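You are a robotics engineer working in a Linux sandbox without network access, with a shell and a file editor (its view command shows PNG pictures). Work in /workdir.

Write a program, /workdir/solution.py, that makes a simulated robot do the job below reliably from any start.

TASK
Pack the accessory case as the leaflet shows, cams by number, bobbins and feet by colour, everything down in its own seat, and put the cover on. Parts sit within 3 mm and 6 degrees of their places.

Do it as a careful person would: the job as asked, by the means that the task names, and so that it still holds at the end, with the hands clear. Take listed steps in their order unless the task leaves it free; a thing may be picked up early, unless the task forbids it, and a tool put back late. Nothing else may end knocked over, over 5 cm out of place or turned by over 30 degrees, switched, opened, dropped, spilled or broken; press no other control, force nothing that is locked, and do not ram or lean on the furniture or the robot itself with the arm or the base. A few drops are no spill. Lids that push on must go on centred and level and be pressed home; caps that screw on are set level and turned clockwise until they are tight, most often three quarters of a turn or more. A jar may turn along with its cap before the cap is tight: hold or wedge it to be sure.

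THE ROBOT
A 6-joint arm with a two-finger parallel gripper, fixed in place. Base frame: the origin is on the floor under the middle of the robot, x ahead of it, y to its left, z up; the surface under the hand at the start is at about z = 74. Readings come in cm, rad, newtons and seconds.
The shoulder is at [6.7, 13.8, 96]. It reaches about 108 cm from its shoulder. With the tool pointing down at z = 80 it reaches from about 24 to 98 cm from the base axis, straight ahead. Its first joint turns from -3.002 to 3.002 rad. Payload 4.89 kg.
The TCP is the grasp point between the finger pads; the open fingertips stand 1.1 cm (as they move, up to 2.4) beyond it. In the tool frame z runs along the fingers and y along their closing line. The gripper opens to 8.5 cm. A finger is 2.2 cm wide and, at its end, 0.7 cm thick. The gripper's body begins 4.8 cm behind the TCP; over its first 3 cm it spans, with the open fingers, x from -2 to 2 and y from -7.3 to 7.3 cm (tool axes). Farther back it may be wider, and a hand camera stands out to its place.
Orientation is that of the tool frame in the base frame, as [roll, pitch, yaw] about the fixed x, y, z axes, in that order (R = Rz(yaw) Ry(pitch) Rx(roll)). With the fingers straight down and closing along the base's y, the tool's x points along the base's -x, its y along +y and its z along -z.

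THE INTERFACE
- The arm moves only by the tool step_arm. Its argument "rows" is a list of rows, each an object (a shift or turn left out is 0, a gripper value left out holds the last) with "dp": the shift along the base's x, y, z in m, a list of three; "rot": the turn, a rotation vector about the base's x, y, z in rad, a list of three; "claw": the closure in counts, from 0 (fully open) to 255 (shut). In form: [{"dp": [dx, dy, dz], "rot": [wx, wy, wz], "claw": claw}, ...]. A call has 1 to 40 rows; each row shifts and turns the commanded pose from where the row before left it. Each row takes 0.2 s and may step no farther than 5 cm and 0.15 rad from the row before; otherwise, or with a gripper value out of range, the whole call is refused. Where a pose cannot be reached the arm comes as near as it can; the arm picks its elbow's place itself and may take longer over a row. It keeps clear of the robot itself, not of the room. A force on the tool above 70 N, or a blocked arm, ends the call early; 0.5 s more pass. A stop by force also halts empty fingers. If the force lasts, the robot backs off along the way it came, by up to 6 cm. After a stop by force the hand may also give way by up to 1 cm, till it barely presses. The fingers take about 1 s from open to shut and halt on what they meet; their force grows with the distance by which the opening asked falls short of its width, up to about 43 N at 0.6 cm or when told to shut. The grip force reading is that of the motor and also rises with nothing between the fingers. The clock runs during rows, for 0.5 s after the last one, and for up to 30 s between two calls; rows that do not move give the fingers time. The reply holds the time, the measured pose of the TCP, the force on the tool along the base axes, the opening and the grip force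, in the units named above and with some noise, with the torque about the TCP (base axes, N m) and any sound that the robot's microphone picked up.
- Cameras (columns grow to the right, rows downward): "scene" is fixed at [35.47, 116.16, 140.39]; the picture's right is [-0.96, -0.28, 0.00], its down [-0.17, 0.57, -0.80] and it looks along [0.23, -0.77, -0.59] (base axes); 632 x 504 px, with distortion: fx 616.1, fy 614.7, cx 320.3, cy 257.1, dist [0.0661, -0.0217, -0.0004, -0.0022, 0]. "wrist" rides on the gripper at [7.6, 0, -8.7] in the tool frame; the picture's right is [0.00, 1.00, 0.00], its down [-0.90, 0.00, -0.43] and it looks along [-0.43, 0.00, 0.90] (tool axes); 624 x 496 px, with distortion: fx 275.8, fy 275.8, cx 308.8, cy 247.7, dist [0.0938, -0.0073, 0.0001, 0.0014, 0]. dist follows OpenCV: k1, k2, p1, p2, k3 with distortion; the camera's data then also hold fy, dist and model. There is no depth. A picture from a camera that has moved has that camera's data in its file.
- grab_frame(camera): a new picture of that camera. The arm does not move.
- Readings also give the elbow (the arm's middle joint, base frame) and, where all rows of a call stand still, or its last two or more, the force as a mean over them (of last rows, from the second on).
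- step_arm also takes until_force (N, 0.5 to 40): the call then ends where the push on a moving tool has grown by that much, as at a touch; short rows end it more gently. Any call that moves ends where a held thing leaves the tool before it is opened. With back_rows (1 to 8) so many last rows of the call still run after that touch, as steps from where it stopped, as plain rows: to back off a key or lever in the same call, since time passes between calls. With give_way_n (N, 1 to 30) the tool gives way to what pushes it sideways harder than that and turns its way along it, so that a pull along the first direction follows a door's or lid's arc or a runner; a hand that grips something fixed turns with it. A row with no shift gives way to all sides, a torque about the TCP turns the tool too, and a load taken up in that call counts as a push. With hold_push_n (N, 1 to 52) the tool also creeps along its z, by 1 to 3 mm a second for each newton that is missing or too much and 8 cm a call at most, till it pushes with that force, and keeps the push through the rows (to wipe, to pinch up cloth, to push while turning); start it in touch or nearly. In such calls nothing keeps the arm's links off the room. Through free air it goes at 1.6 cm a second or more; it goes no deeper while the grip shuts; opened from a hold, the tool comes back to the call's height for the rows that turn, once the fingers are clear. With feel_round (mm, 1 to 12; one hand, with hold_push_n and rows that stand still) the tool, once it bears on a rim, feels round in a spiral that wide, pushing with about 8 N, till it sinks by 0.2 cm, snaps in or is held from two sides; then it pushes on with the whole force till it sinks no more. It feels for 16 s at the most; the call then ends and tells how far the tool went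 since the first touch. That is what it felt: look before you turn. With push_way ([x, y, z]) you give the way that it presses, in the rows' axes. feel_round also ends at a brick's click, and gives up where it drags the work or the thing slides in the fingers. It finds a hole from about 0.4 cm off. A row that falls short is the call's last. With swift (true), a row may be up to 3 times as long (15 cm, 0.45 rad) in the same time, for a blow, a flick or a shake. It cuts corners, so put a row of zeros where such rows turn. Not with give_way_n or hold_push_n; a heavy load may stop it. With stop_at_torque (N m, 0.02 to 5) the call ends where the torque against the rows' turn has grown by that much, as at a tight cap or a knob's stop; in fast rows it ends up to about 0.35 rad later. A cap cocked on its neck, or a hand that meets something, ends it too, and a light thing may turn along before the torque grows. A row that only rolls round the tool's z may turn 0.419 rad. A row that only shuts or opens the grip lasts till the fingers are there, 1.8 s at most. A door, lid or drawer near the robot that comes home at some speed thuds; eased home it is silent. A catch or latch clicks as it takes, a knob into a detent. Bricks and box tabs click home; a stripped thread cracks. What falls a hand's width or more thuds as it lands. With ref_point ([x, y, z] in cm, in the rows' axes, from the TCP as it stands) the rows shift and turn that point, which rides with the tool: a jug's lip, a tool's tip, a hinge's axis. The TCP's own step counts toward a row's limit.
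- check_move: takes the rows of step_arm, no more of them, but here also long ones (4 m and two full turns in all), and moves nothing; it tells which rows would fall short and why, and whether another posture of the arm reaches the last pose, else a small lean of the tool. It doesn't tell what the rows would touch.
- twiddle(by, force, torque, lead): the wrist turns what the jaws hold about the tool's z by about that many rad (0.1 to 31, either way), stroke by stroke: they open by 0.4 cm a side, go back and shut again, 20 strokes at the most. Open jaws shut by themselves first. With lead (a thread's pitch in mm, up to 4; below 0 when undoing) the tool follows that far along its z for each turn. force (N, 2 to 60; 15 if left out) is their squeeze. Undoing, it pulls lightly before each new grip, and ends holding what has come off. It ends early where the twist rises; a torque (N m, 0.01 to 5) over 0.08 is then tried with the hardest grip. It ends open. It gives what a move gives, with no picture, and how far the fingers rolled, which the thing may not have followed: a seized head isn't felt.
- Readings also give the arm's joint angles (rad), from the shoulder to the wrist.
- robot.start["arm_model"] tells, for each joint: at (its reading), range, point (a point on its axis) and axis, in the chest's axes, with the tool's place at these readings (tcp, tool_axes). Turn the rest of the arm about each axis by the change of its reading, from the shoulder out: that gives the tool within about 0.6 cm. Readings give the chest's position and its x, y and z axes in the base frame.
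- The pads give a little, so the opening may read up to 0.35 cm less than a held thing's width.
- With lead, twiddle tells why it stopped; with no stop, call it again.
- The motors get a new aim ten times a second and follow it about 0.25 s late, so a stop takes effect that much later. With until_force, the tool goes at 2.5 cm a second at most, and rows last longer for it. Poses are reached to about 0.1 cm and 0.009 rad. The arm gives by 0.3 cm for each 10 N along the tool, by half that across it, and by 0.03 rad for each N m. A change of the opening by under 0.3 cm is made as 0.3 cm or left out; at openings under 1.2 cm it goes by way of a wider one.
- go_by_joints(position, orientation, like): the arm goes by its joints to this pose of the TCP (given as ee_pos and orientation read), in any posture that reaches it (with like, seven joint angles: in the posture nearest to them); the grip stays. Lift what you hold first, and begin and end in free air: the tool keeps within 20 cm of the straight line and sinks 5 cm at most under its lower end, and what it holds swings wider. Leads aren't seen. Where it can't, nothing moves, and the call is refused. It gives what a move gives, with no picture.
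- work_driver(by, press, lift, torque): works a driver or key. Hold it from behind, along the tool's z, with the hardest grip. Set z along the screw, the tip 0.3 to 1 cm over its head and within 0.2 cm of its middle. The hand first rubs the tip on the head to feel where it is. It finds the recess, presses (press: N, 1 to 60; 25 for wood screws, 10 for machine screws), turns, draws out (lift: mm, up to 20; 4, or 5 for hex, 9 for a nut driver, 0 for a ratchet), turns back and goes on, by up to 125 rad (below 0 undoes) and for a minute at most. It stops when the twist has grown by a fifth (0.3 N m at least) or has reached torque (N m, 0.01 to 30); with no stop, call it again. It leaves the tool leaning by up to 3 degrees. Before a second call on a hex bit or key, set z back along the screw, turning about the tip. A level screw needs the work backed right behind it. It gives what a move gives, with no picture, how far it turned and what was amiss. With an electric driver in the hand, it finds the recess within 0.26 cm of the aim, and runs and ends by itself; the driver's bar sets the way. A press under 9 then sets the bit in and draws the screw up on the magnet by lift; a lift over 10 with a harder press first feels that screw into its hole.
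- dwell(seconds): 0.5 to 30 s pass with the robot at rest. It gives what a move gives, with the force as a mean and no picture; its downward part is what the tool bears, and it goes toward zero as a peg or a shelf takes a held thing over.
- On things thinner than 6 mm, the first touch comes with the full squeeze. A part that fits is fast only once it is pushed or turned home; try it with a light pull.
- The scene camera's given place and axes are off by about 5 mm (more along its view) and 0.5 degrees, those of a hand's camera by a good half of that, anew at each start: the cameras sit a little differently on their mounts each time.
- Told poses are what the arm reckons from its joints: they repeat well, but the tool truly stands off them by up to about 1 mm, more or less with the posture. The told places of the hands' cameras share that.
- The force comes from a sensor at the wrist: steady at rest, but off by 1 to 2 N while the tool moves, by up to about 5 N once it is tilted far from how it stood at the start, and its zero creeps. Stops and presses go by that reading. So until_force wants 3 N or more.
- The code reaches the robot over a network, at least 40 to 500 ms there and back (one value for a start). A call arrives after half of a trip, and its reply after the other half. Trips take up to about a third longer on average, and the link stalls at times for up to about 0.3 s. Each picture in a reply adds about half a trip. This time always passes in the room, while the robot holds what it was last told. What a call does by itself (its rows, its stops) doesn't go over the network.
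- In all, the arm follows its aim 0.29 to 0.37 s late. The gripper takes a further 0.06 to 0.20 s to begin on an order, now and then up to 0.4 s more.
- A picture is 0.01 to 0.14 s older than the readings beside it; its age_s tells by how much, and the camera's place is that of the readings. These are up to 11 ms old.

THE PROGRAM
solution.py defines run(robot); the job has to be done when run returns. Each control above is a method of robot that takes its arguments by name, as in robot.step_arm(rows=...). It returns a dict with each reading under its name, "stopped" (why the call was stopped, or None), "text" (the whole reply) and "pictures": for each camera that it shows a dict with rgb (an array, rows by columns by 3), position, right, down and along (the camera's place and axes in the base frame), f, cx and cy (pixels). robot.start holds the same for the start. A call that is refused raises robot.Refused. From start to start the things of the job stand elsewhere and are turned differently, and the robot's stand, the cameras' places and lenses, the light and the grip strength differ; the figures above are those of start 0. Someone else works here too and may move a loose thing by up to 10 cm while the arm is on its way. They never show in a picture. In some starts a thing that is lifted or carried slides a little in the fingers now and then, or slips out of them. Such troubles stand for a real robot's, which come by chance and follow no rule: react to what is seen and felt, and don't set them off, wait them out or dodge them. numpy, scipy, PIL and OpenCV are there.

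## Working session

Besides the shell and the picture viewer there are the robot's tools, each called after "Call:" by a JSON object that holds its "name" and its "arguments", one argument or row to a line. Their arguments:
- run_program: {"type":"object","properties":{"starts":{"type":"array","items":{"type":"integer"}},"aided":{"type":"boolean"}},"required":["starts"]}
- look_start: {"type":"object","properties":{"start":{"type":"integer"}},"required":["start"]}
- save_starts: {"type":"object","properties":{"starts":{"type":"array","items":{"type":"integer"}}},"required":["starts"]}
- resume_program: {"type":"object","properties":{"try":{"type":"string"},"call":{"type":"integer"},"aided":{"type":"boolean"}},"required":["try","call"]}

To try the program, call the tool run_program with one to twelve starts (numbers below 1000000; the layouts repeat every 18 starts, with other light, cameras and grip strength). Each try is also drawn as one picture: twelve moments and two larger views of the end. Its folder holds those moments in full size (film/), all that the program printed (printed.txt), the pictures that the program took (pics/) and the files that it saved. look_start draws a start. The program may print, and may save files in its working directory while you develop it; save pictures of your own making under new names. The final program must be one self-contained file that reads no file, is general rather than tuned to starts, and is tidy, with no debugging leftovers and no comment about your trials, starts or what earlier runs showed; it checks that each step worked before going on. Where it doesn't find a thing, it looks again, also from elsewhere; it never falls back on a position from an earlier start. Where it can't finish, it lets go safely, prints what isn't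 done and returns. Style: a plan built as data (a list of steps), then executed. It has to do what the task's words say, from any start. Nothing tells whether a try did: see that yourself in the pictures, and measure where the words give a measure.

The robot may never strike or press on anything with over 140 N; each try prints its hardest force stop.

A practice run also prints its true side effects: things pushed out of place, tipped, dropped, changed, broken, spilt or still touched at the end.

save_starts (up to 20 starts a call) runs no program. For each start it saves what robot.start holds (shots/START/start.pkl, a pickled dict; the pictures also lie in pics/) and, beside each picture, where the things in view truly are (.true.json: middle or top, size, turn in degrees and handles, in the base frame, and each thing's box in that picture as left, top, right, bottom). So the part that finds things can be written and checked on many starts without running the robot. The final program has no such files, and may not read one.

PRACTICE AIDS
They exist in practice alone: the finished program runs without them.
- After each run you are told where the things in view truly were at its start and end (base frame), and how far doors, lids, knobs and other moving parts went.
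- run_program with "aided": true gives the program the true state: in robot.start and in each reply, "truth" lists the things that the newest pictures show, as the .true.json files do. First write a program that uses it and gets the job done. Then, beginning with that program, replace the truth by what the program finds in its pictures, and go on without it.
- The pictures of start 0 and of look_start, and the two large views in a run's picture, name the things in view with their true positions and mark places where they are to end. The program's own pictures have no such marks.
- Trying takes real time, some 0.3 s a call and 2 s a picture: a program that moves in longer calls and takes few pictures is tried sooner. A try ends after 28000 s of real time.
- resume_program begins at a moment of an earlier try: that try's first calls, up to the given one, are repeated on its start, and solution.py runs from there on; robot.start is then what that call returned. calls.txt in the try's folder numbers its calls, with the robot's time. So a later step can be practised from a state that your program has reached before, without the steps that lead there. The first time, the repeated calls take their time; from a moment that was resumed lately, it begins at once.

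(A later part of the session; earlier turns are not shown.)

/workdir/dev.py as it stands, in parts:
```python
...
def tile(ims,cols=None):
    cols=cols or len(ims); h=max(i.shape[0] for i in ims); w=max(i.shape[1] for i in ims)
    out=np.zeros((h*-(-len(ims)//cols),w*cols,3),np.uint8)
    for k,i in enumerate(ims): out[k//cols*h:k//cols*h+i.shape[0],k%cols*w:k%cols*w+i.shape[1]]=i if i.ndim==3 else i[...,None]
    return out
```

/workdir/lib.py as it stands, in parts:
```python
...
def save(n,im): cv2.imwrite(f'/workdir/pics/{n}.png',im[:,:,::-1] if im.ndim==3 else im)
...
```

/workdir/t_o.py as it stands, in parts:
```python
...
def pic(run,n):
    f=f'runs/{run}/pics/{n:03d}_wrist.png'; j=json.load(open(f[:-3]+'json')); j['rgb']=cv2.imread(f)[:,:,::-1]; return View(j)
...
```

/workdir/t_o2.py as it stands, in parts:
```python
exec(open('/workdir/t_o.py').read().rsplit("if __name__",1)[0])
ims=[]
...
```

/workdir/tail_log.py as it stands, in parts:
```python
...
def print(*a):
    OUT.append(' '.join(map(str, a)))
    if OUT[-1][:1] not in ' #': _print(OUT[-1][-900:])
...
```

```bash
cd /workdir; cat src/p8_scout.py; cat tail_z.py
```

```text
# ------------------------------------------------------------------------------ looking and finding

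class Scout:
    """Moves the camera about and keeps the world up to date.

    overview holds the first pictures, and first_seen the (shape, pose) pairs of the parts that they show.
    doubts maps each thing that has to be found anew to the place where it may be, or to None.
    vague tells for a part that was looked for whether its pose was hard to make out.
    load is the (shape, pose in the tool frame) of what the fingers hold.
    """

    SURVEYS = [(0.0, 0.3, [(-13, -28), (-13, 0), (-13, 28), (8, 30), (8, 0), (8, -30)]),
               (0.7, 0.45, [(10, -30), (14, -10), (8, 12), (5, 34), (-10, 36), (-24, 20), (-10, 8), (-24, -5),
                            (-12, -28)])]
    ROUND_THE_TRAY = [(0.1, 0.3), (0.8, 0.7), (1.57, 0.15), (2.3, 0.7), (3.1, 0.3)]

    def __init__(self, robot):
        self.robot, self.arm = robot, Arm(robot)
        self.world = World(self.arm)
        self.finder = Finder(self.world)
        self.told_mount = self.mount = inv(self.arm.tool) @ View(robot.start["pictures"]["wrist"]).camera
        self.overview, self.first_seen = [], []
        self.doubts, self.vague, self.load = dict.fromkeys(KINDS), {}, None

    def look(self):
        view = View(self.robot.grab_frame(camera="wrist")["pictures"]["wrist"])
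        view.attach(view.camera @ inv(self.told_mount), self.arm.gap, self.mount)
        self.arm.correct(view.tool)
        return view

    def travel(self, goal):
        self.arm.go(self.world.route(goal, self.arm.gap, self.load))

    def screens(self, view, *skip):
        """All that can hide a thing in a picture."""
        held = [] if self.load is None else [(self.load[0], view.tool @ self.load[1])]
        return self.world.others("board", *skip) + held

    def look_at(self, target, distance, directions, skip=()):
        """Pictures of a place from about these (azimuth, slope) directions, as far as the arm gets there."""
        views = []
        for azimuth, slope in directions:
            for tool in itertools.islice(self.world.viewpoints(target, distance, azimuth, slope, self.mount, skip), 12):
                if all(norm((tool @ self.mount - view.camera)[:3, 3]) > 0.3 * distance for view in views):
                    try:
                        self.travel(tool)
                    except Trouble:
                        continue
                    if self.arm.gap < OPEN_GAP - 0.5:
                        self.arm.fingers(OPEN_GAP)
                    views.append(self.look())
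                    break
        return views

    def look_at_tray(self, distance, directions):
        tray = self.world.pose("tray")
        return self.look_at(tray[:3, 3], distance, np.add(directions, (heading(tray), 0)), KINDS)

    def survey(self, azimuth, slope, spots):
        board = self.world.pose("board")
        return [view for spot in spots
                for view in self.look_at(carry(board, (*spot, 0)), 32, [(heading(board) + azimuth, slope)], ["cover"])]

    def furnish(self, board):
        self.world.put("board", BOARD, board)
        for name, (shape, at) in FURNITURE.items():
            self.world.put(name, shape, board @ pose((*at, -BOARD_HEIGHT)))

    def spot_tray(self):
        """Find the tray roughly, in the fixed camera's picture or else with the hand camera swung round."""
        views, home = [View(self.robot.start["pictures"]["scene"])], self.arm.aim
        for swing_by in (0.0, 0.5, 1.0, -0.5, None):
            score, tray = find_from_above(views, TRAY, TABLE + BOARD_HEIGHT + TRAY_HEIGHT, 0, "mat", home[:3, 3], 0.5,
                                          np.arange(0, 2 * np.pi, 0.1))
            if score > 0.5:
                self.world.put("tray", TRAY, tray)
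                self.furnish(tray @ pose((0, 5.5, -TRAY_HEIGHT), turn(Z * np.pi / 2)))
                return
            if swing_by is not None:
                self.arm.move(pose(R=turn(Z * swing_by)) @ home, 3)
                views = [self.look()]
        raise Trouble("the tray is not to be seen")

    def find_board(self, views):
        tray, board = self.world.pose("tray"), self.world.pose("board")
        height = tray[2, 3] - TRAY_HEIGHT
        _, rough = find_from_above(views, BOARD, height, 0, "wood", tray[:3, 3], 1.0,
                                   heading(board) + np.arange(-0.3, 0.31, 0.03))
        fits = [fit_big(BOARD, shifted(T, Z * (height - T[2, 3])), views, self.world.others("board", *FURNITURE))
                for T in (board, rough) if T is not None]
        self.furnish(max(fits, key=agreement_of)[0])

    def find_cover(self, views):
        """Returns whether the pictures show the cover, flat on the board or else resting on something."""
        shape, board = KINDS["cover"].shape, self.world.pose("board")
        screens = [self.world.things[name] for name in FURNITURE]
        T, share = None, 0
        if views and "cover" in self.world.things and self.world.over_tray(self.world.pose("cover")[:3, 3], 6):
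            T, share = self.finder.gauge(KINDS["cover"], views, self.world.pose("cover"))
        for lift in (0, 1.5, 3.5):
            _, rough = find_from_above(views, shape, board[2, 3] + lift, 6.6, "mat", board[:3, 3], 0.5,
                                       np.arange(0, np.pi, 0.05), screens)
            fit = (None, 0, 0) if rough is None else fit_big(shape, rough, views, screens, level=lift == 0)
            if fit[1] > share + 0.03:
                T, share, _ = fit
            if share > 0.55 and not self.world.over_tray(T[:3, 3], 6):
                break
        if share > Finder.SEEN:
            self.world.put("cover", shape, T)
            self.doubts.pop("cover", None)
        return share > Finder.SEEN

    def watch_cover(self, view):
        """Doubt the cover's place if a picture that should show it does not, since the hand has to keep off it."""
        if "cover" in self.world.things:
            _, share, count = fit_big(*self.world.things["cover"], [view], self.screens(view, "cover"), near=True)
            if count > 80 and share < 0.25:
                self.doubts["cover"] = None

    def calibrate(self):
        """Look at the tray from all round, to find its exact place and the camera's true place on the hand."""
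        for aside in (0.0, 0.3):
            views = self.look_at_tray(24, np.add(self.ROUND_THE_TRAY, (aside, 0)))
            tray = self.world.pose("tray")
            _, tray = find_from_above(views, TRAY, tray[2, 3], 0, "mat", tray[:3, 3], 0.4,
                                      heading(tray) + np.arange(-0.6, 0.61, 0.03))
            if len(views) > 2 and tray is not None:
                sightings = [Sighting(view, TRAY, lambda x, view=view: (view.camera @ twist(x[6:]), tray @ twist(x)),
                                      self.screens(view, "tray")) for view in views]
                x, share, _ = fit_edges(sightings, [1, 1, 0.5, FIXED, FIXED, 0.1] + [0.4] * 3 + [0.01] * 3,
                                        (12, 8, 6, 4, 3, 2, 2, 1.5))
                if share > 0.45:
                    self.mount = self.mount @ twist(x[6:])
                    self.world.put("tray", TRAY, tray @ twist(x))
                    return views
        raise Trouble("the tray's seats are not to be made out")

    def find_case(self):
        """Find the tray, the board and the cover."""
        self.spot_tray()
        views = self.survey(*self.SURVEYS[0])
        self.find_board(views)
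        if not self.find_cover(views):
            self.seek(KINDS["cover"])
        close = self.calibrate()
        self.overview = views + close
        for view in self.overview:
            view.attach(view.tool, view.gap, self.mount)
        self.find_board(views)
        self.find_cover(self.overview)
        self.finder.set_balance(close)

    def find_parts(self):
        """Find the parts in the overview, the most distinct ones first; look closer where that leaves a doubt."""
        for name in SEARCH_ORDER:
            kind = KINDS[name]
            T, score = self.finder.search(kind, self.overview)
            if score > Finder.LIKELY:
                self.world.put(name, kind.shape, T)
                self.first_seen.append((kind.shape, T))
                self.doubts[name] = carry(T, kind.shape.middle)
            if score > Finder.SURE:
                del self.doubts[name]
        for name in SEARCH_ORDER:
            try:
                self.seek(KINDS[name])
            except Trouble as trouble:
                print(f"{name}: {trouble}")

    def in_seat(self, kind):
        """Whether a thing is known to be at its place, all the way down and the right way round."""
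        return kind.name not in self.doubts and kind.sits(inv(self.world.pose("tray")) @ self.world.pose(kind.name))

    def doubt(self, kind):
        if kind.name in self.world.things:
            self.doubts[kind.name] = carry(self.world.pose(kind.name), kind.shape.middle)

    def confirm(self, kind, views):
        """Whether the pictures show a part, which should be in its seat, down in it. If not, it is doubted."""
        tray = self.world.pose("tray")
        if not views or kind.name not in self.world.things or not kind.sits(inv(tray) @ self.world.pose(kind.name)):
            return False
        T = self.finder.verify(kind, views, self.world.pose(kind.name))
        if T is None or not kind.sits(inv(tray) @ T):
            self.doubt(kind)
            return False
        self.doubts.pop(kind.name, None)
        return True

    def inspect(self, kind, point):
        """Look closely at a place from two sides. Returns the thing's likeliest pose there and its agreement."""
        outward = np.arctan2(point[1], point[0])
        views = self.look_at(point, 22, [(outward - 0.9, 0.5), (outward + 0.9, 0.5)], [kind.name])
        if self.confirm(kind, views):
            return self.world.pose(kind.name), 1.0
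        T, score = self.finder.search(kind, views, point)
        former = [self.world.pose(kind.name)] if kind.name in self.world.things else []
        others = [self.finder.refine(kind, views, P, True) for P in former + [self.world.pose("tray") @ kind.seat]
                  if views and norm(P[:3, 3] - point) < 4]
        if max([score] + [better for _, better in others]) < Finder.SURE + 0.1 and len(views) > 1:
            others.append(self.finder.search(kind, views, point, True))
        T, score = max([(T, 1.12 * score)] + others, key=agreement_of)
        if score > 0 and len(views) > 1 and self.world.over_tray(T[:3, 3], 0):
            return self.finder.polish(kind, views, T, score)
        return T, score

    def outlooks(self, hint):
        """Sets of new pictures: about the hint, then of the whole bench."""
        if hint is not None:
            outward = np.arctan2(hint[1], hint[0])
            yield self.look_at(hint, 32, [(outward + 1.0, 0.35), (outward - 1.0, 0.35)], ["cover"])
        for survey in self.SURVEYS:
            yield self.survey(*survey)

    def haunts(self, kind, hint):
        """Lists of places where a part may lie, each with the agreement that will do once they are inspected."""
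        if hint is not None:
            yield [hint], Finder.SURE if self.world.over_tray(hint, 3) else Finder.FAIR
        seat = [carry(self.world.pose("tray") @ kind.seat, kind.shape.middle)]
        for number, views in enumerate(self.outlooks(hint)):
            yield self.finder.leads(kind, views) + seat * (number == 0), Finder.FAIR
        yield [], Finder.LIKELY

    def seek(self, kind):
        """Find a thing if its place is in doubt."""
        if kind.name not in self.doubts:
            return
        if kind.name != "cover":
            return self.seek_part(kind)
        if not any(self.find_cover(views) for views in self.outlooks(self.doubts["cover"])):
            raise Trouble("the cover is not to be found")

    def seek_part(self, kind):
        T, score = None, 0.0
        for points, enough in self.haunts(kind, self.doubts[kind.name]):
            for point in points:
                if score <= Finder.SURE:
                    T, score = max((T, score), self.inspect(kind, point), key=agreement_of)
            if score > enough:
                self.world.put(kind.name, kind.shape, T)
                self.doubts.pop(kind.name, None)
                self.vague[kind.name] = score < (Finder.SURE if kind.off_rest(T) > 0.15 else Finder.FAIR)
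                return
        raise Trouble("it is not to be found")

    def follow_tray(self, views, unless_within=0.0):
        """Fit the tray anew, since it is loose; if it has gone from its place, look for it from higher up."""
        old = self.world.pose("tray")
        T, share, count = fit_big(TRAY, old, views, self.screens(views[0], "tray") if views else [], near=True)
        for _ in range(2):
            if share < Finder.SEEN or count < 100:
                self.arm.move(shifted(self.arm.aim, Z * 7), 2.5)
                view = self.look()
                screens = self.screens(view, "tray", *PARTS)
                _, rough = find_from_above([view], TRAY, old[2, 3], 0, "mat", old[:3, 3], 0.4,
                                           np.arange(0, 2 * np.pi, 0.05), screens)
                T, share, count = fit_big(TRAY, old if rough is None else rough, [view], screens)
        if share < Finder.SEEN or count < 100:
            raise Trouble("the tray is not to be seen")
        if abs(carry(T, TRAY.vertices) - carry(old, TRAY.vertices)).max() > unless_within:
            self.world.move_tray(T)

    def free_spots(self, kind):
        """A few bare places on the board, in its frame, that are easy to reach and not far from the thing."""
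        board, spots = self.world.pose("board"), []
        probe = turned((0.3, 4.5, 6, 4.5, None))
        disc = np.vstack([circle(0, 0, 0, r, 16) for r in (0.7, 1.8, 3.0)])
        thing = self.world.pose(kind.name)[:3, 3] if self.load is None else self.arm.tool[:3, 3]

        def effort(spot):
            point = carry(board, spot)
            return 0.25 * norm(point - thing) + abs(norm(point[:2]) - 68)

        for spot in sorted(corners(np.arange(-11, 10, 2), np.arange(-35, 36, 2), (0,)), key=effort):
            T = board @ pose(spot)
            if (all(norm(spot - other) > 9 for other in spots) and self.world.clearance(probe, T, (kind.name,), 0.2) > 0
                    and any(self.finder.is_bare(view, carry(T, disc), self.first_seen) for view in self.overview)):
                spots.append(spot)
                if len(spots) == 5:
                    break
        return spots


# --------------------------------------------------------------------------------------- the plan

@dataclass
class Step:
    """needs: the title of an earlier step that must have worked."""
    title: str
    action: callable
    arguments: tuple = ()
    needs: str = None


PLAN = [
    Step("find the case", Packer.find_case),
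    Step("find the parts", Packer.find_parts, needs="find the case"),
    *[Step(f"pack the {name}", Packer.pack, (name,), needs="find the parts") for name in PARTS],
    Step("check the parts", Packer.check_parts, needs="find the parts"),
    Step("put the cover on", Packer.close, needs="check the parts"),
    Step("take the hand away", Packer.withdraw, needs="find the case"),
]


def run(robot):
    packer, done = Packer(robot), {None}
    for step in PLAN:
        try:
            if step.needs in done:
                step.action(packer, *step.arguments)
                done.add(step.title)
        except Trouble as trouble:
            print(f"Could not {step.title}: {trouble}")
    left = [name for name, kind in KINDS.items() if not packer.in_seat(kind)]
    print("Not done: " + ", ".join(left) if left else "The case is packed and its cover is on.")
```

```bash
cd /workdir; ls; ls runs 2>/dev/null | tail; cat t_o.py t_end.py dev.py
```

```text
base.py
bench.pkl
cases.pkl
dev.py
e1.py
ed.py
final_candidate_1.py
final_candidate_2.py
final_candidate_3.py
found.pkl
lib.py
m2.py
m3.py
m_tray.py
measure.py
mk
pics
runs
sec
shots
solution.py
src
src_bak_0230
src_bak_2030
src_bak_2045
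src_bak_2220
src_bak_2350
src_old1
src_old2
start0
stub_measure.py
t1.py
t_bench.py
t_blk.py
t_c.py
t_cases.py
t_chain.py
t_cov.py
t_dbg.py
t_end.py
t_ev.py
t_find.py
t_o.py
t_o2.py
t_plan.py
t_plan2.py
t_rand.py
t_rough.py
t_route.py
t_show.py
t_slot.py
t_st.py
t_v.py
t_way.py
t_x.py
t_y.py
tail_a.py
tail_b.py
tail_c.py
tail_d.py
tail_e.py
tail_f.py
tail_log.py
tail_z.py
tray5.pkl
truth.py
035_start728
035_start729
035_start730
035_start731
035_start732
035_start733
035_start734
035_start735
035_start736
035_start737
exec(open('/workdir/dev.py').read())
def pic(run,n):
    f=f'runs/{run}/pics/{n:03d}_wrist.png'; j=json.load(open(f[:-3]+'json')); j['rgb']=cv2.imread(f)[:,:,::-1]; return View(j)
if __name__=='__main__':
    ims=[]
    for n in map(int,sys.argv[1:]):
        im=show(pic('035_start733',n),at=(79.4,16.5,79),size=400,f=4); cv2.putText(im,str(n),(5,22),0,.8,(255,255,0),2); ims.append(im)
    lib.save('o',tile(ims,4))
"""Rectified top view of the packed tray, from the last check picture before the cover."""
import sys, glob, json, re, os
import numpy as np, cv2
from PIL import Image
import solution as S
def load(p):
    d = json.load(open(p[:-4] + '.json')); d['rgb'] = np.array(Image.open(p).convert('RGB'))
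    return d
def main(run, starts, name):
    tiles = []
    for s in starts:
        folder = f'runs/{run}_start{s}'
        pics = sorted(glob.glob(folder + '/pics/*_wrist.png'), key=lambda p: int(os.path.basename(p).split('_')[0]))
        for p in pics[::-1]:
            d = load(p); v = S.View(d)
            along = v.camera[:3, 2]
            if abs(along[0] - 0.43) < 0.03 and abs(along[1]) < 0.1 and 98 < v.camera[2, 3] < 100:
                break
        hit = v.camera[:3, 3] * (1, 1, 0) + (2.2, 0, 76.8)
        xs = np.arange(-12, 12, 0.038); ys = np.arange(8, -8, -0.038)
        T = S.pose(hit, S.turn(S.Z * -np.pi / 2))
        grid = np.stack(np.broadcast_arrays(xs, ys[:, None], 0.7), -1)
        uv = v.pixels(S.carry(T, grid.reshape(-1, 3)).reshape(grid.shape)).astype(np.float32)
        im = cv2.remap(d['rgb'], uv, None, cv2.INTER_CUBIC)
        im = np.clip(im.astype(float) * 190 / np.percentile(im, 92), 0, 255).astype(np.uint8)
        cv2.putText(im, f'{s} {os.path.basename(p)[:3]}', (5, 18), 0, 0.6, (255, 255, 0), 2)
        tiles.append(im)
    while len(tiles) % 2: tiles.append(tiles[0] * 0)
    Image.fromarray(np.vstack([np.hstack(tiles[i:i + 2]) for i in range(0, len(tiles), 2)])).save(f'pics/{name}.png')
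main(sys.argv[1], sys.argv[3:], sys.argv[2])
import sys,time,pickle,glob
sys.path.insert(0,'/workdir')
for _f in sorted(glob.glob('/workdir/src/p*.py')): exec(compile(open(_f).read(),_f,'exec'))
import lib,truth
np.set_printoptions(precision=2,suppress=True,linewidth=170)
def told(c): 
    U,_,Vt=np.linalg.svd(np.c_[c['right'],c['down'],c['along']]); return pose(c['position'],U@Vt)
def grid_of(s):
    g=np.array([t['centre'] for t in truth.things(s%18) if t['name'] in('stitch cam','wound bobbin')]); return (g.min(0)+g.max(0))/2
def show(v,items=(),at=None,size=None,f=3,col=(255,0,255),gain=None):
    im=np.clip(v.rgb*(gain or 150/np.percentile(v.rgb,90)),0,255).astype(np.uint8); im=cv2.resize(im,None,fx=f,fy=f,interpolation=cv2.INTER_CUBIC)
    for shape,T in items:
        _,uv,n=v.edges(shape,T)
        for p in uv: cv2.circle(im,tuple(np.round((p+.5)*f-.5).astype(int)),1 if f>2 else 0,col,-1)
    if size:
        c=(v.pixels(np.array(at))+.5)*f; im=cv2.getRectSubPix(im,(size,size),tuple(map(float,c)))
    return np.ascontiguousarray(im[::-1,::-1])
def logged(path):
    told_mount,log,t0,t1=pickle.load(open(path,'rb'))
    vs=[]
    for e in log:
        v=View(e[0]); v.attach(v.camera@inv(told_mount),e[1],told_mount); v.tag=e[3] if len(e)>3 else None; v.read=e[2]; vs.append(v)
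    return told_mount,vs,t0,t1
def fit_dims(build,P,views,T,free_pose,D=None,fit_cam=False,reaches=(3,2,2,1.5,1.5,1.5),arm=0.0,fixed=()):
    """dims P (dict), pose twist, camera correction, per-view shift"""
    keys=[k for k in P if k not in fixed]; nk=len(keys); nv=len(views)
    x=np.r_[[P[k] for k in keys],np.zeros(12+3*nv)]; x0=x.copy()
    sp=np.r_[np.full(nk,.3),np.where(free_pose,1.,1e-6),np.r_[[.4]*3,[.01]*3] if fit_cam else np.full(6,1e-6),np.full(3*nv,max(arm,1e-6))]
    cams=[v.camera.copy() for v in views]
    def rel(x,i): return inv(pose(x[nk+12+3*i:nk+15+3*i])@cams[i]@twist(x[nk+6:nk+12]))@T@twist(x[nk:nk+6])
    def allpts(shape,eye):
        h=shape.hides; shape.hides=lambda p,e,g:np.zeros(len(p),bool); r=shape.edges(eye); shape.hides=h; return r
    for reach in reaches:
        mk=lambda x:build({**P,**dict(zip(keys,x[:nk]))})
        S=mk(x); Ss=[mk(x+1e-4*np.eye(len(x))[j]) for j in range(nk)]
        J=[];M=[];W=[]
        for i,v in enumerate(views):
            H=rel(x,i); eye=inv(H)[:3,3]; p,t=allpts(S,eye)
            ok=~S.hides(p,eye,-.012)&v.sees(carry(v.camera@H,p))
            uv=v.lens(carry(H,p[ok])); al=v.lens(carry(H,p[ok]+.05*t[ok]))-uv; n=unit(al)[:,::-1]*(1,-1)
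            m,c=v.nearest_edges(uv,n,reach); Ji=np.zeros((len(uv),len(x)))
            for j in range(len(x)):
                if j<nk:
                    q=allpts(Ss[j],eye)[0]
                    if len(q)!=len(p): continue
                    u2=v.lens(carry(H,q[ok]))
                else: u2=v.lens(carry(rel(x+1e-4*np.eye(len(x))[j],i),p[ok]))
                Ji[:,j]=((u2-uv)*n).sum(1)/1e-4
            J.append(Ji);M.append(m);W.append(c)
        J=np.vstack(J);M=np.concatenate(M);W=np.concatenate(W);d=np.zeros(len(x))
        for _ in range(6):
            w=W/(1+((M-J@d)/(.4*reach))**2)**2
            d=np.linalg.solve(J.T*w@J+np.diag(sp**-2),J.T*w@M-(x-x0)/sp**2)
        x=x+d; r=M-J@d
    print('n',len(r),'med',np.median(abs(r)).round(3),'share',(W*np.exp(-(r/1.3)**2)).mean().round(3))
    return {**P,**{k:round(float(a),3) for k,a in zip(keys,x[:nk])}},T@twist(x[nk:nk+6]),x[nk+6:nk+12],x[nk+12:].reshape(-1,3)

def calibrated(path,s):
    M,vs,t0,t1=logged(path); g=grid_of(s)
    T=pose(g+(0,23.5,.6),turn(-Z*np.pi/2))
    x,sh,n=fit_edges([Sighting(v,TRAY,lambda x,v=v:(v.camera@twist(x[6:]),T@twist(x))) for v in vs[6:11]],[1,1,.5,1e-6,1e-6,.1,.4,.4,.4,.01,.01,.01],[8,6,4,3,2,2,1.5])
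    T=T@twist(x)
    for v in vs: v.attach(v.tool,v.gap,M@twist(x[6:]))
    return T,vs,t0+t1
GRID={'cam 1':(6.5,0),'cam 2':(0,7),'cam 3':(0,-7),'cam 4':(-6.5,0),'cam 5':(6.5,7),'black bobbin':(-6.5,-7),'pink bobbin':(-6.5,7),'teal bobbin':(6.5,-7),'orange bobbin':(0,0)}
NAMES={'zigzag foot':'grey foot','roller foot':'brass foot','glide foot':'white foot','race brush':'brush','waxed thread reel':'reel','oiler':'oiler','needle tube':'needle tube','accessory case cover':'cover'}
def true_places(s):
    g=grid_of(s); out={k:dict(centre=g+(*v,0),yaw=-90,tilt=0) for k,v in GRID.items()}
    for t in truth.things(s%18):
        if t['name'] in NAMES: out[NAMES[t['name']]]=t
    return out
def staged(path,s):
    T,vs,tr=calibrated(path,s); g=grid_of(s); off=T[:3,3]-g-(0,23.5,.6)
    w=World(None); w.put('tray',TRAY,T); B=T@pose((0,5.5,-1.6),turn(Z*np.pi/2)); w.put('board',BOARD,B)
    for name,(shape,at) in FURNITURE.items(): w.put(name,shape,B@pose((*at,-1.2)))
    w.put('cover',KINDS['cover'].shape,T@pose((-26.5,7,-1.6)))
    f=Finder(w); f.set_balance(vs[6:11])
    return f,w,vs,off

import json,os
def shape_of(n): return STAND if 'stand' in n else TRAY if n=='tray' else BOARD if n=='board' else FURNITURE[n][0] if n in FURNITURE else KINDS[n].shape
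class Run:
    """pictures and world states of a logged run"""
    def __init__(s,name):
        s.dir=[d for d in sorted(glob.glob('/workdir/runs/*')) if os.path.basename(d).startswith(name)][0]
        s.log={e['n']:e for e in pickle.load(open(s.dir+'/log.pkl','rb'))}
        files=sorted(glob.glob(s.dir+'/pics/*_wrist.png'),key=lambda f:int(os.path.basename(f).split('_')[0]))
        s.files=dict(zip(s.log,files[len(files)-len(s.log):]))
    def view(s,n):
        e=s.log[n]; j=json.load(open(s.files[n][:-3]+'json')); j=j.get('camera',j) if isinstance(j.get('camera'),dict) else j
        j['rgb']=cv2.imread(s.files[n])[:,:,::-1]
        v=View(j); v.attach(e['tool'],e['gap'],e['mount']); return v
    def at(s,n):
        e=s.log[n]; w=World(None)
        for k,T in e['things'].items(): w.put(k,shape_of(k),T)
        for k,(shape,at) in FURNITURE.items():
            if 'board' in w.things: w.put(k,shape,w.pose('board')@pose((*at,-BOARD_HEIGHT)))
        f=Finder(w); f.balance=e['balance']
        return s.view(n),w,f,e
def tile(ims,cols=None):
    cols=cols or len(ims); h=max(i.shape[0] for i in ims); w=max(i.shape[1] for i in ims)
    out=np.zeros((h*-(-len(ims)//cols),w*cols,3),np.uint8)
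    for k,i in enumerate(ims): out[k//cols*h:k//cols*h+i.shape[0],k%cols*w:k%cols*w+i.shape[1]]=i if i.ndim==3 else i[...,None]
    return out
```

```bash
cd /workdir; export OMP_NUM_THREADS=1 OPENBLAS_NUM_THREADS=1; cat runs/035_start733/printed.txt | head -30; sed -n '345,400p' runs/035_start733/calls.txt | cut -c1-220; ls runs/035_start733/pics | awk -F_ '$1>=405 && $1<=445' | grep png
```

```text
cam 4: stopped in row 4: the held thing left the tool; the commanded pose is now the measured one
cover: it does not go onto the tray
cover: it does not go onto the tray
cover: it does not go onto the tray
cover: it does not go onto the tray
The case is packed and its cover is on.
345 815.3 s grab_frame
346 817.8 s step_arm
347 821.4 s step_arm
348 821.9 s grab_frame
349 823.9 s step_arm
350 827.1 s step_arm
351 828.6 s step_arm
352 830.3 s step_arm
353 832.0 s step_arm
354 835.9 s step_arm
355 837.3 s step_arm
356 840.0 s step_arm
357 842.0 s step_arm
358 842.5 s grab_frame
359 848.8 s step_arm
360 850.9 s step_arm
361 851.4 s grab_frame
362 857.4 s step_arm
363 857.8 s grab_frame
364 861.6 s step_arm
365 862.2 s grab_frame
366 867.3 s step_arm
367 872.7 s step_arm
368 873.1 s grab_frame
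369 874.8 s step_arm
370 878.1 s step_arm
371 879.8 s step_arm
372 880.2 s grab_frame
373 882.7 s step_arm
374 887.1 s step_arm
375 887.5 s grab_frame
376 889.4 s step_arm
377 892.5 s step_arm
378 894.1 s step_arm
379 895.4 s step_arm
380 899.4 s step_arm
381 903.8 s step_arm
382 905.7 s step_arm
383 908.6 s step_arm
384 910.0 s step_arm
385 911.5 s step_arm
386 914.4 s step_arm
387 916.3 s step_arm
388 916.8 s grab_frame
389 923.7 s step_arm
390 924.1 s grab_frame
391 928.8 s step_arm
392 929.2 s grab_frame
393 935.2 s step_arm
394 935.6 s grab_frame
395 939.7 s step_arm
396 940.2 s grab_frame
397 945.8 s step_arm
398 951.2 s step_arm
399 951.7 s grab_frame
400 953.4 s step_arm
405_wrist.png
408_wrist.png
410_wrist.png
413_wrist.png
416_wrist.png
420_wrist.png
423_wrist.png
437_wrist.png
439_wrist.png
441_wrist.png
443_wrist.png
445_wrist.png
```

```bash
cd /workdir; cat src/p7_planner.py | sed -n 1,225p
```

```text
# ------------------------------------------------------------------------------- choosing a grip

@dataclass
class Transfer:
    """One grip that takes a thing to a goal.

    approach: the tool's pose in the thing's frame before the fingers close, and opening their gap then.
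    hold: the thing's pose in the tool frame once they have closed.
    goal: its pose at the end, in the frame of the thing named by onto.
    """
    kind: Kind
    grip: Grip
    approach: np.ndarray
    opening: float
    hold: np.ndarray
    goal: np.ndarray
    onto: str


ALL_ROUND = np.arange(24) * np.pi / 12


def usual_grasps(kind):
    """(cost, grip, tool pose in the thing's frame) for the thing's own grips, turned all about the closing line."""
    for number, grip in enumerate(kind.grips):
        for y in [turn(Z * angle) @ X for angle in ALL_ROUND] if grip.axis is None else (grip.axis, -grip.axis):
            for z in (turn(y * angle) @ -Z for angle in ALL_ROUND):
                place = grip.point + z * (grip.depth - tip_reach(grip.width))
                yield 0.3 * number, grip, pose(place, np.c_[np.cross(y, z), y, z])


def rough_grasps(kind, T):
    """The same for grips from above on any piece of the thing as it lies, where the pads meet it on opposite sides."""
    thinnest = np.ptp(kind.shape.vertices, axis=0).min()
    for yaw, lean in itertools.product(ALL_ROUND, (0, 0.3, -0.3, 0.6, -0.6)):
        frame = pose(kind.shape.centre_of_mass, T[:3, :3].T @ turn(Z * yaw) @ turn(Y * lean) @ DOWN)
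        skin = carry(inv(frame), kind.shape.skin)
        for aside, depth in itertools.product(np.arange(-4, 5) * 0.6, (0.45, 0.7, 1.0, 1.4, 2.0)):
            piece = skin[abs(skin[:, 0] - aside) < PAD_HALF + 0.1]
            tip = piece[:, 2].min(initial=99) + depth
            piece = piece[piece[:, 2] < tip]
            width = float(np.ptp(piece[:, 1])) if len(piece) else 0
            if 0.6 < width < OPEN_GAP - 1:
                across = piece[:, 1].min() + width / 2
                left, right = (piece[side * (piece[:, 1] - across) > width / 2 - 0.07, ::2] for side in (1, -1))
                bite = tip - max(left[:, 1].min(), right[:, 1].min())
                margin = PAD_HALF - max(abs(side[:, 0] - aside).min() for side in (left, right))
                skew = norm(left[:, None] - right).min() / width
                if bite > 0.3 and margin > 0.3 and skew < 0.5:
                    cost = max(0, 1 - bite) ** 2 + 0.5 * (PAD_HALF - margin) + 2 * skew + 0.15 * (abs(aside) + width)
                    squeeze = max(0, width - thinnest) + kind.grips[0].squeeze
                    grip = Grip(carry(frame, (aside, across, tip - bite)), frame[:3, 1], width, bite, squeeze, True)
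                    yield cost, grip, frame @ pose((aside, across, tip - tip_reach(width)))


class Planner:
    """Chooses transfers.

    failed maps a thing's name to the transfers that did not work, visited to the places where it has lain.
    """

    RELEASE = 0.55
    SHIFTS = np.array(sorted(corners((0, -0.3, 0.3, -0.6, 0.6, -0.9, 0.9), (0,), -np.arange(6) * 0.15), key=norm))
    SKEWS = [(0,), (0.26, -0.26, 0.52, -0.52, 0.78, -0.78)]

    def __init__(self, world):
        self.world, self.risks = world, {}
        self.failed, self.visited = defaultdict(list), defaultdict(list)

    def options(self, kind, T, grasps, attitudes, most_lean):
        """(cost, grip, tool pose in the thing's frame, attitude at the end) for the grasps that suit both attitudes."""
        for base, grip, G in grasps:
            if -T[2, :3] @ G[:3, 2] < np.cos(most_lean) or abs(T[2, :3] @ G[:3, 1]) > 0.6:
                continue
            half = grip.width / 2 + 0.8
            shifts = self.SHIFTS[:1] if grip.rough else self.SHIFTS[-self.SHIFTS[:, 2] < grip.depth]
            tips = carry(G, corners((-PAD_HALF, PAD_HALF), (-half, half), (tip_reach(grip.width),)) + shifts[:, None])
            base += 0.02 * norm(rotvec(inv(self.world.arm.aim) @ T @ G))
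            base -= 0.1 * (kind.shape.middle - grip.point) @ G[:3, 0]
            for old in self.failed[kind.name]:
                base += 0.4 * np.exp(-(norm(rotvec(inv(G) @ old.approach)) / 0.4) ** 2)
            for extra, end in attitudes(G):
                ups = np.array([T[2, :3], end[2, :3]])
                leans, slants = np.arccos(np.clip(-ups @ G[:3, 2], -1, 1)), abs(ups @ G[:3, 1])
                if leans.max() <= most_lean and slants.max() <= 0.6:
                    cost = base + extra + leans ** 2 @ (1, 1.5) + 3 * slants @ slants
                    clear = ((tips @ ups.T).min(1) > (kind.shape.vertices @ ups.T).min(0) + 0.12).all(1)
                    for shift in shifts[clear][:5]:
                        yield cost + 0.4 * shift @ shift, grip, G @ pose(shift), end

    def risk(self, tool, gap, load=None, skip=()):
        """A cost for how near the hand comes to things, here and on its way down; infinite where it cannot come."""
        key = (tuple(tool.round(2).ravel()), gap, skip)
        if key not in self.risks:
            risk = 0
            for up, wanted in ((0, 0.25), (1.0, 0.65), (3.0, 0.65)):
                if risk < np.inf:
                    room = self.world.clearance(hand_shape(gap), shifted(tool, Z * up), skip, wanted)
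                    risk += 0.4 * (1 - room / wanted) ** 2 if room > 0.12 else np.inf
            ends = (self.world.raised(tool, gap, load, 2), tool)
            if risk < np.inf and any(self.world.reaches(T) is None for T in ends):
                risk = np.inf
            self.risks[key] = risk
        return self.risks[key]

    def prospect(self, kind, T):
        """A cost for how little room the leaning hand will have to stand up a thing that is laid down at T."""
        if kind.rights_itself(T) or abs(T[2, 2]) > 0.99:
            return 0
        grip = kind.grips[0]
        leaning = turn(Z * np.arctan2(-T[1, 2], -T[0, 2])) @ turn(Y * -0.85) @ DOWN
        tool = pose(carry(T, grip.point) + Z * 0.8 - 2 * leaning[:, 2], leaning)
        visits = sum(norm(place - T[:3, 3]) < 5 for place in self.visited[kind.name])
        return min(2, self.risk(tool, grip.width + 2.5, None, (kind.name,))) + 0.4 * visits

    def approach(self, T, grip, G, skews):
        """The risk, the approach and the opening that suit a grasp best; the pads undo a skew as they close."""
        best, point = (np.inf, None, None), carry(T, grip.point)
        for skew, room in itertools.product(skews, (1.4, 1.0, 0.65)):
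            if best[0] > abs(skew) + 0.05:
                tool = pose(point, turn(Z * skew)) @ shifted(T @ G, -point)
                gap = min(OPEN_GAP, grip.width + room)
                best = min(best, (abs(skew) + self.risk(tool, gap), inv(T) @ tool, gap), key=lambda item: item[0])
        return best

    def transfer(self, kind, options, places, onto, skews):
        """The best transfer among the options, or None. places(attitude) gives the costs and poses at the end."""
        T, best, least = self.world.pose(kind.name), None, np.inf
        for cost, grip, G, attitude in sorted(options, key=lambda item: item[0]):
            if cost >= least:
                break
            hold = inv(G)
            if hand_shape(grip.width + 0.3).distance(carry(hold, kind.shape.skin)).min() < 0.08:
                continue
            if grip.rough and self.world.clearance(hand_shape(grip.width), T @ G, (kind.name,), 0.1) < 0.1:
                continue
            risk, approach, opening = self.approach(T, grip, G, skews)
            if cost + risk >= least or self.world.reaches(self.world.raised(T @ G, 0, (kind.shape, hold), 3)) is None:
                continue
            ends = [(extra + 0.02 * norm(rotvec(inv(T) @ end)), end) for extra, end in places(attitude)]
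            for extra, end in sorted(ends, key=lambda item: item[0]):
                if cost + risk + extra >= least:
                    break
                total = cost + risk + extra + self.prospect(kind, end)
                if total < least:
                    total += self.risk(end @ G, grip.width + self.RELEASE, (kind.shape, hold), (kind.name,))
                if total < least:
                    best = Transfer(kind, grip, approach, opening, hold, inv(self.world.pose(onto)) @ end, onto)
                    least = total - 0.03
        return best

    def to_pose(self, kind, goal, onto, skews):
        """A transfer to a pose in the frame of the tray or the board."""
        ends = [(0, end) for end in kind.twins(self.world.pose(onto) @ goal)]
        options = self.options(kind, self.world.pose(kind.name), usual_grasps(kind), lambda G: ends, 0.6)
        return self.transfer(kind, options, lambda end: [(0, about_middle(kind, end, np.r_[0, 0, 0, Z * spin]))
                                                         for spin in (ALL_ROUND if kind.spins else [0])], onto, skews)

    def to_rest(self, kind, spots, rough, skews):
        """A transfer to a free spot of the board, where the thing stands upright or can be stood up the next time."""
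        T, board = self.world.pose(kind.name), self.world.pose("board")

        def attitudes(G):
            for lean in [0] if rough else np.arange(-6, 7) * 0.175:
                end = kind.grounded(turn(Y * lean) @ DOWN @ G[:3, :3].T)
                if rough:
                    yield 0, end
                elif kind.rights_itself(end):
                    yield 1.5 * kind.tilt(end) ** 2, end
                elif kind.off_rest(end) < 0.2:
                    yield 3 + 2 * kind.tilt(end), end

        def places(attitude):
            for (number, spot), spin in itertools.product(enumerate(spots), ALL_ROUND):
                tried = sum(old.onto == "board" and norm(old.goal[:3, 3] - spot) < 5 for old in self.failed[kind.name])
                yield 0.05 * number + 0.15 * tried, board @ pose(spot, turn(Z * spin)) @ attitude

        grasps = rough_grasps(kind, T) if rough else usual_grasps(kind)
        return self.transfer(kind, self.options(kind, T, grasps, attitudes, 1.15), places, "board", skews)

    def cover_off(self, point):
        """A transfer that takes the cover, if it stands near this point, to a free place of the board farther off."""
        cover, board = KINDS["cover"], self.world.pose("board")
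        here, point = inv(board) @ self.world.pose("cover"), carry(inv(board), point)
        gap = cover.shape.distance(carry(inv(here), point))
        for shift in sorted(corners(range(-8, 9), range(-8, 9), (0,)), key=norm) if gap < 6 else ():
            goal = shifted(here, shift)
            if (cover.shape.distance(carry(inv(goal), point)) > gap + 4.5
                    and (abs(carry(goal, cover.shape.vertices)) < BOARD.vertices.max(0))[:, :2].all()
                    and self.world.clearance(cover.shape, board @ goal, ("cover", "board"), 1) > 0.9):
                return self.to_pose(cover, goal, "board", self.SKEWS[0])
        return None

    def first(self, ways):
        self.risks = {}
        for way, *arguments in ways:
            found = way(*arguments)
            if found:
                return found
        raise Trouble("no grip fits")

    def plan(self, kind, spots, roughly):
        """The next transfer for a part: to its seat if it stands upright, else to a rest that is better than its own.

        Where no grip fits, it is a transfer that takes a neighbour out of the way.
        """
        T = self.world.pose(kind.name)
        self.visited[kind.name].append(T[:3, 3])
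        usual = []
        for skews in self.SKEWS:
            if kind.tilt(T) < 0.1:
                usual.append((self.to_pose, kind, kind.seat, "tray", skews))
            usual.append((self.to_rest, kind, spots, False, skews))
        rough = [(self.to_rest, kind, spots, True, self.SKEWS[0])]
        gaps = {name: shape.distance(carry(inv(P) @ T, kind.shape.skin)).min()
                for name, (shape, P) in self.world.things.items() if name in PARTS and name != kind.name}
        aside = [(self.to_rest, KINDS[name], spots, anyhow, self.SKEWS[0])
                 for name in sorted(gaps, key=gaps.get) if gaps[name] < 2.5 for anyhow in (False, True)]
        aside.append((self.cover_off, carry(T, kind.shape.middle)))
        return self.first((rough + usual if roughly else usual + rough) + aside)

    def plan_cover(self, goal, onto):
        return self.first([(self.to_pose, KINDS["cover"], goal, onto, skews) for skews in self.SKEWS])
```

```bash
cd /workdir; export OMP_NUM_THREADS=1 OPENBLAS_NUM_THREADS=1; cat > t_p.py <<'E'
exec(open('/workdir/t_o.py').read().split("if __name__")[0])
run=sys.argv[1]; ims=[]
for n in map(int,sys.argv[2:]):
    v=pic(run,n); im=np.ascontiguousarray(np.clip(v.rgb*170/np.percentile(v.rgb,90),0,255).astype(np.uint8)); cv2.putText(im,str(n),(5,22),0,.8,(255,255,0),2); ims.append(im); print(n,v.camera[:3,3],v.camera[:3,2])
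lib.save('o',tile(ims,3))
E
python t_p.py 035_start733 413 416 420 423 437 439; ls runs/035_start733 runs/035_start733/film
```

```text
413 [77.55 24.11 98.28] [ 0.43  0.   -0.9 ]
416 [86.53 38.94 92.29] [ 0.    0.82 -0.57]
420 [86.58 39.16 88.89] [-0.    0.82 -0.57]
423 [79.56 12.43 96.65] [-0.    0.82 -0.58]
437 [ 85.75  32.73 106.14] [ 0.03  0.76 -0.64]
439 [ 70.79  58.84 106.09] [ 0.68 -0.35 -0.64]
runs/035_start733:
calls.txt
film
film.png
pics
printed.txt
solution.py

runs/035_start733/film:
00_0s.png
01_52s.png
02_118s.png
03_184s.png
04_257s.png
05_358s.png
06_501s.png
07_697s.png
08_909s.png
09_1119s.png
10_1313s.png
11_1476s.png
```

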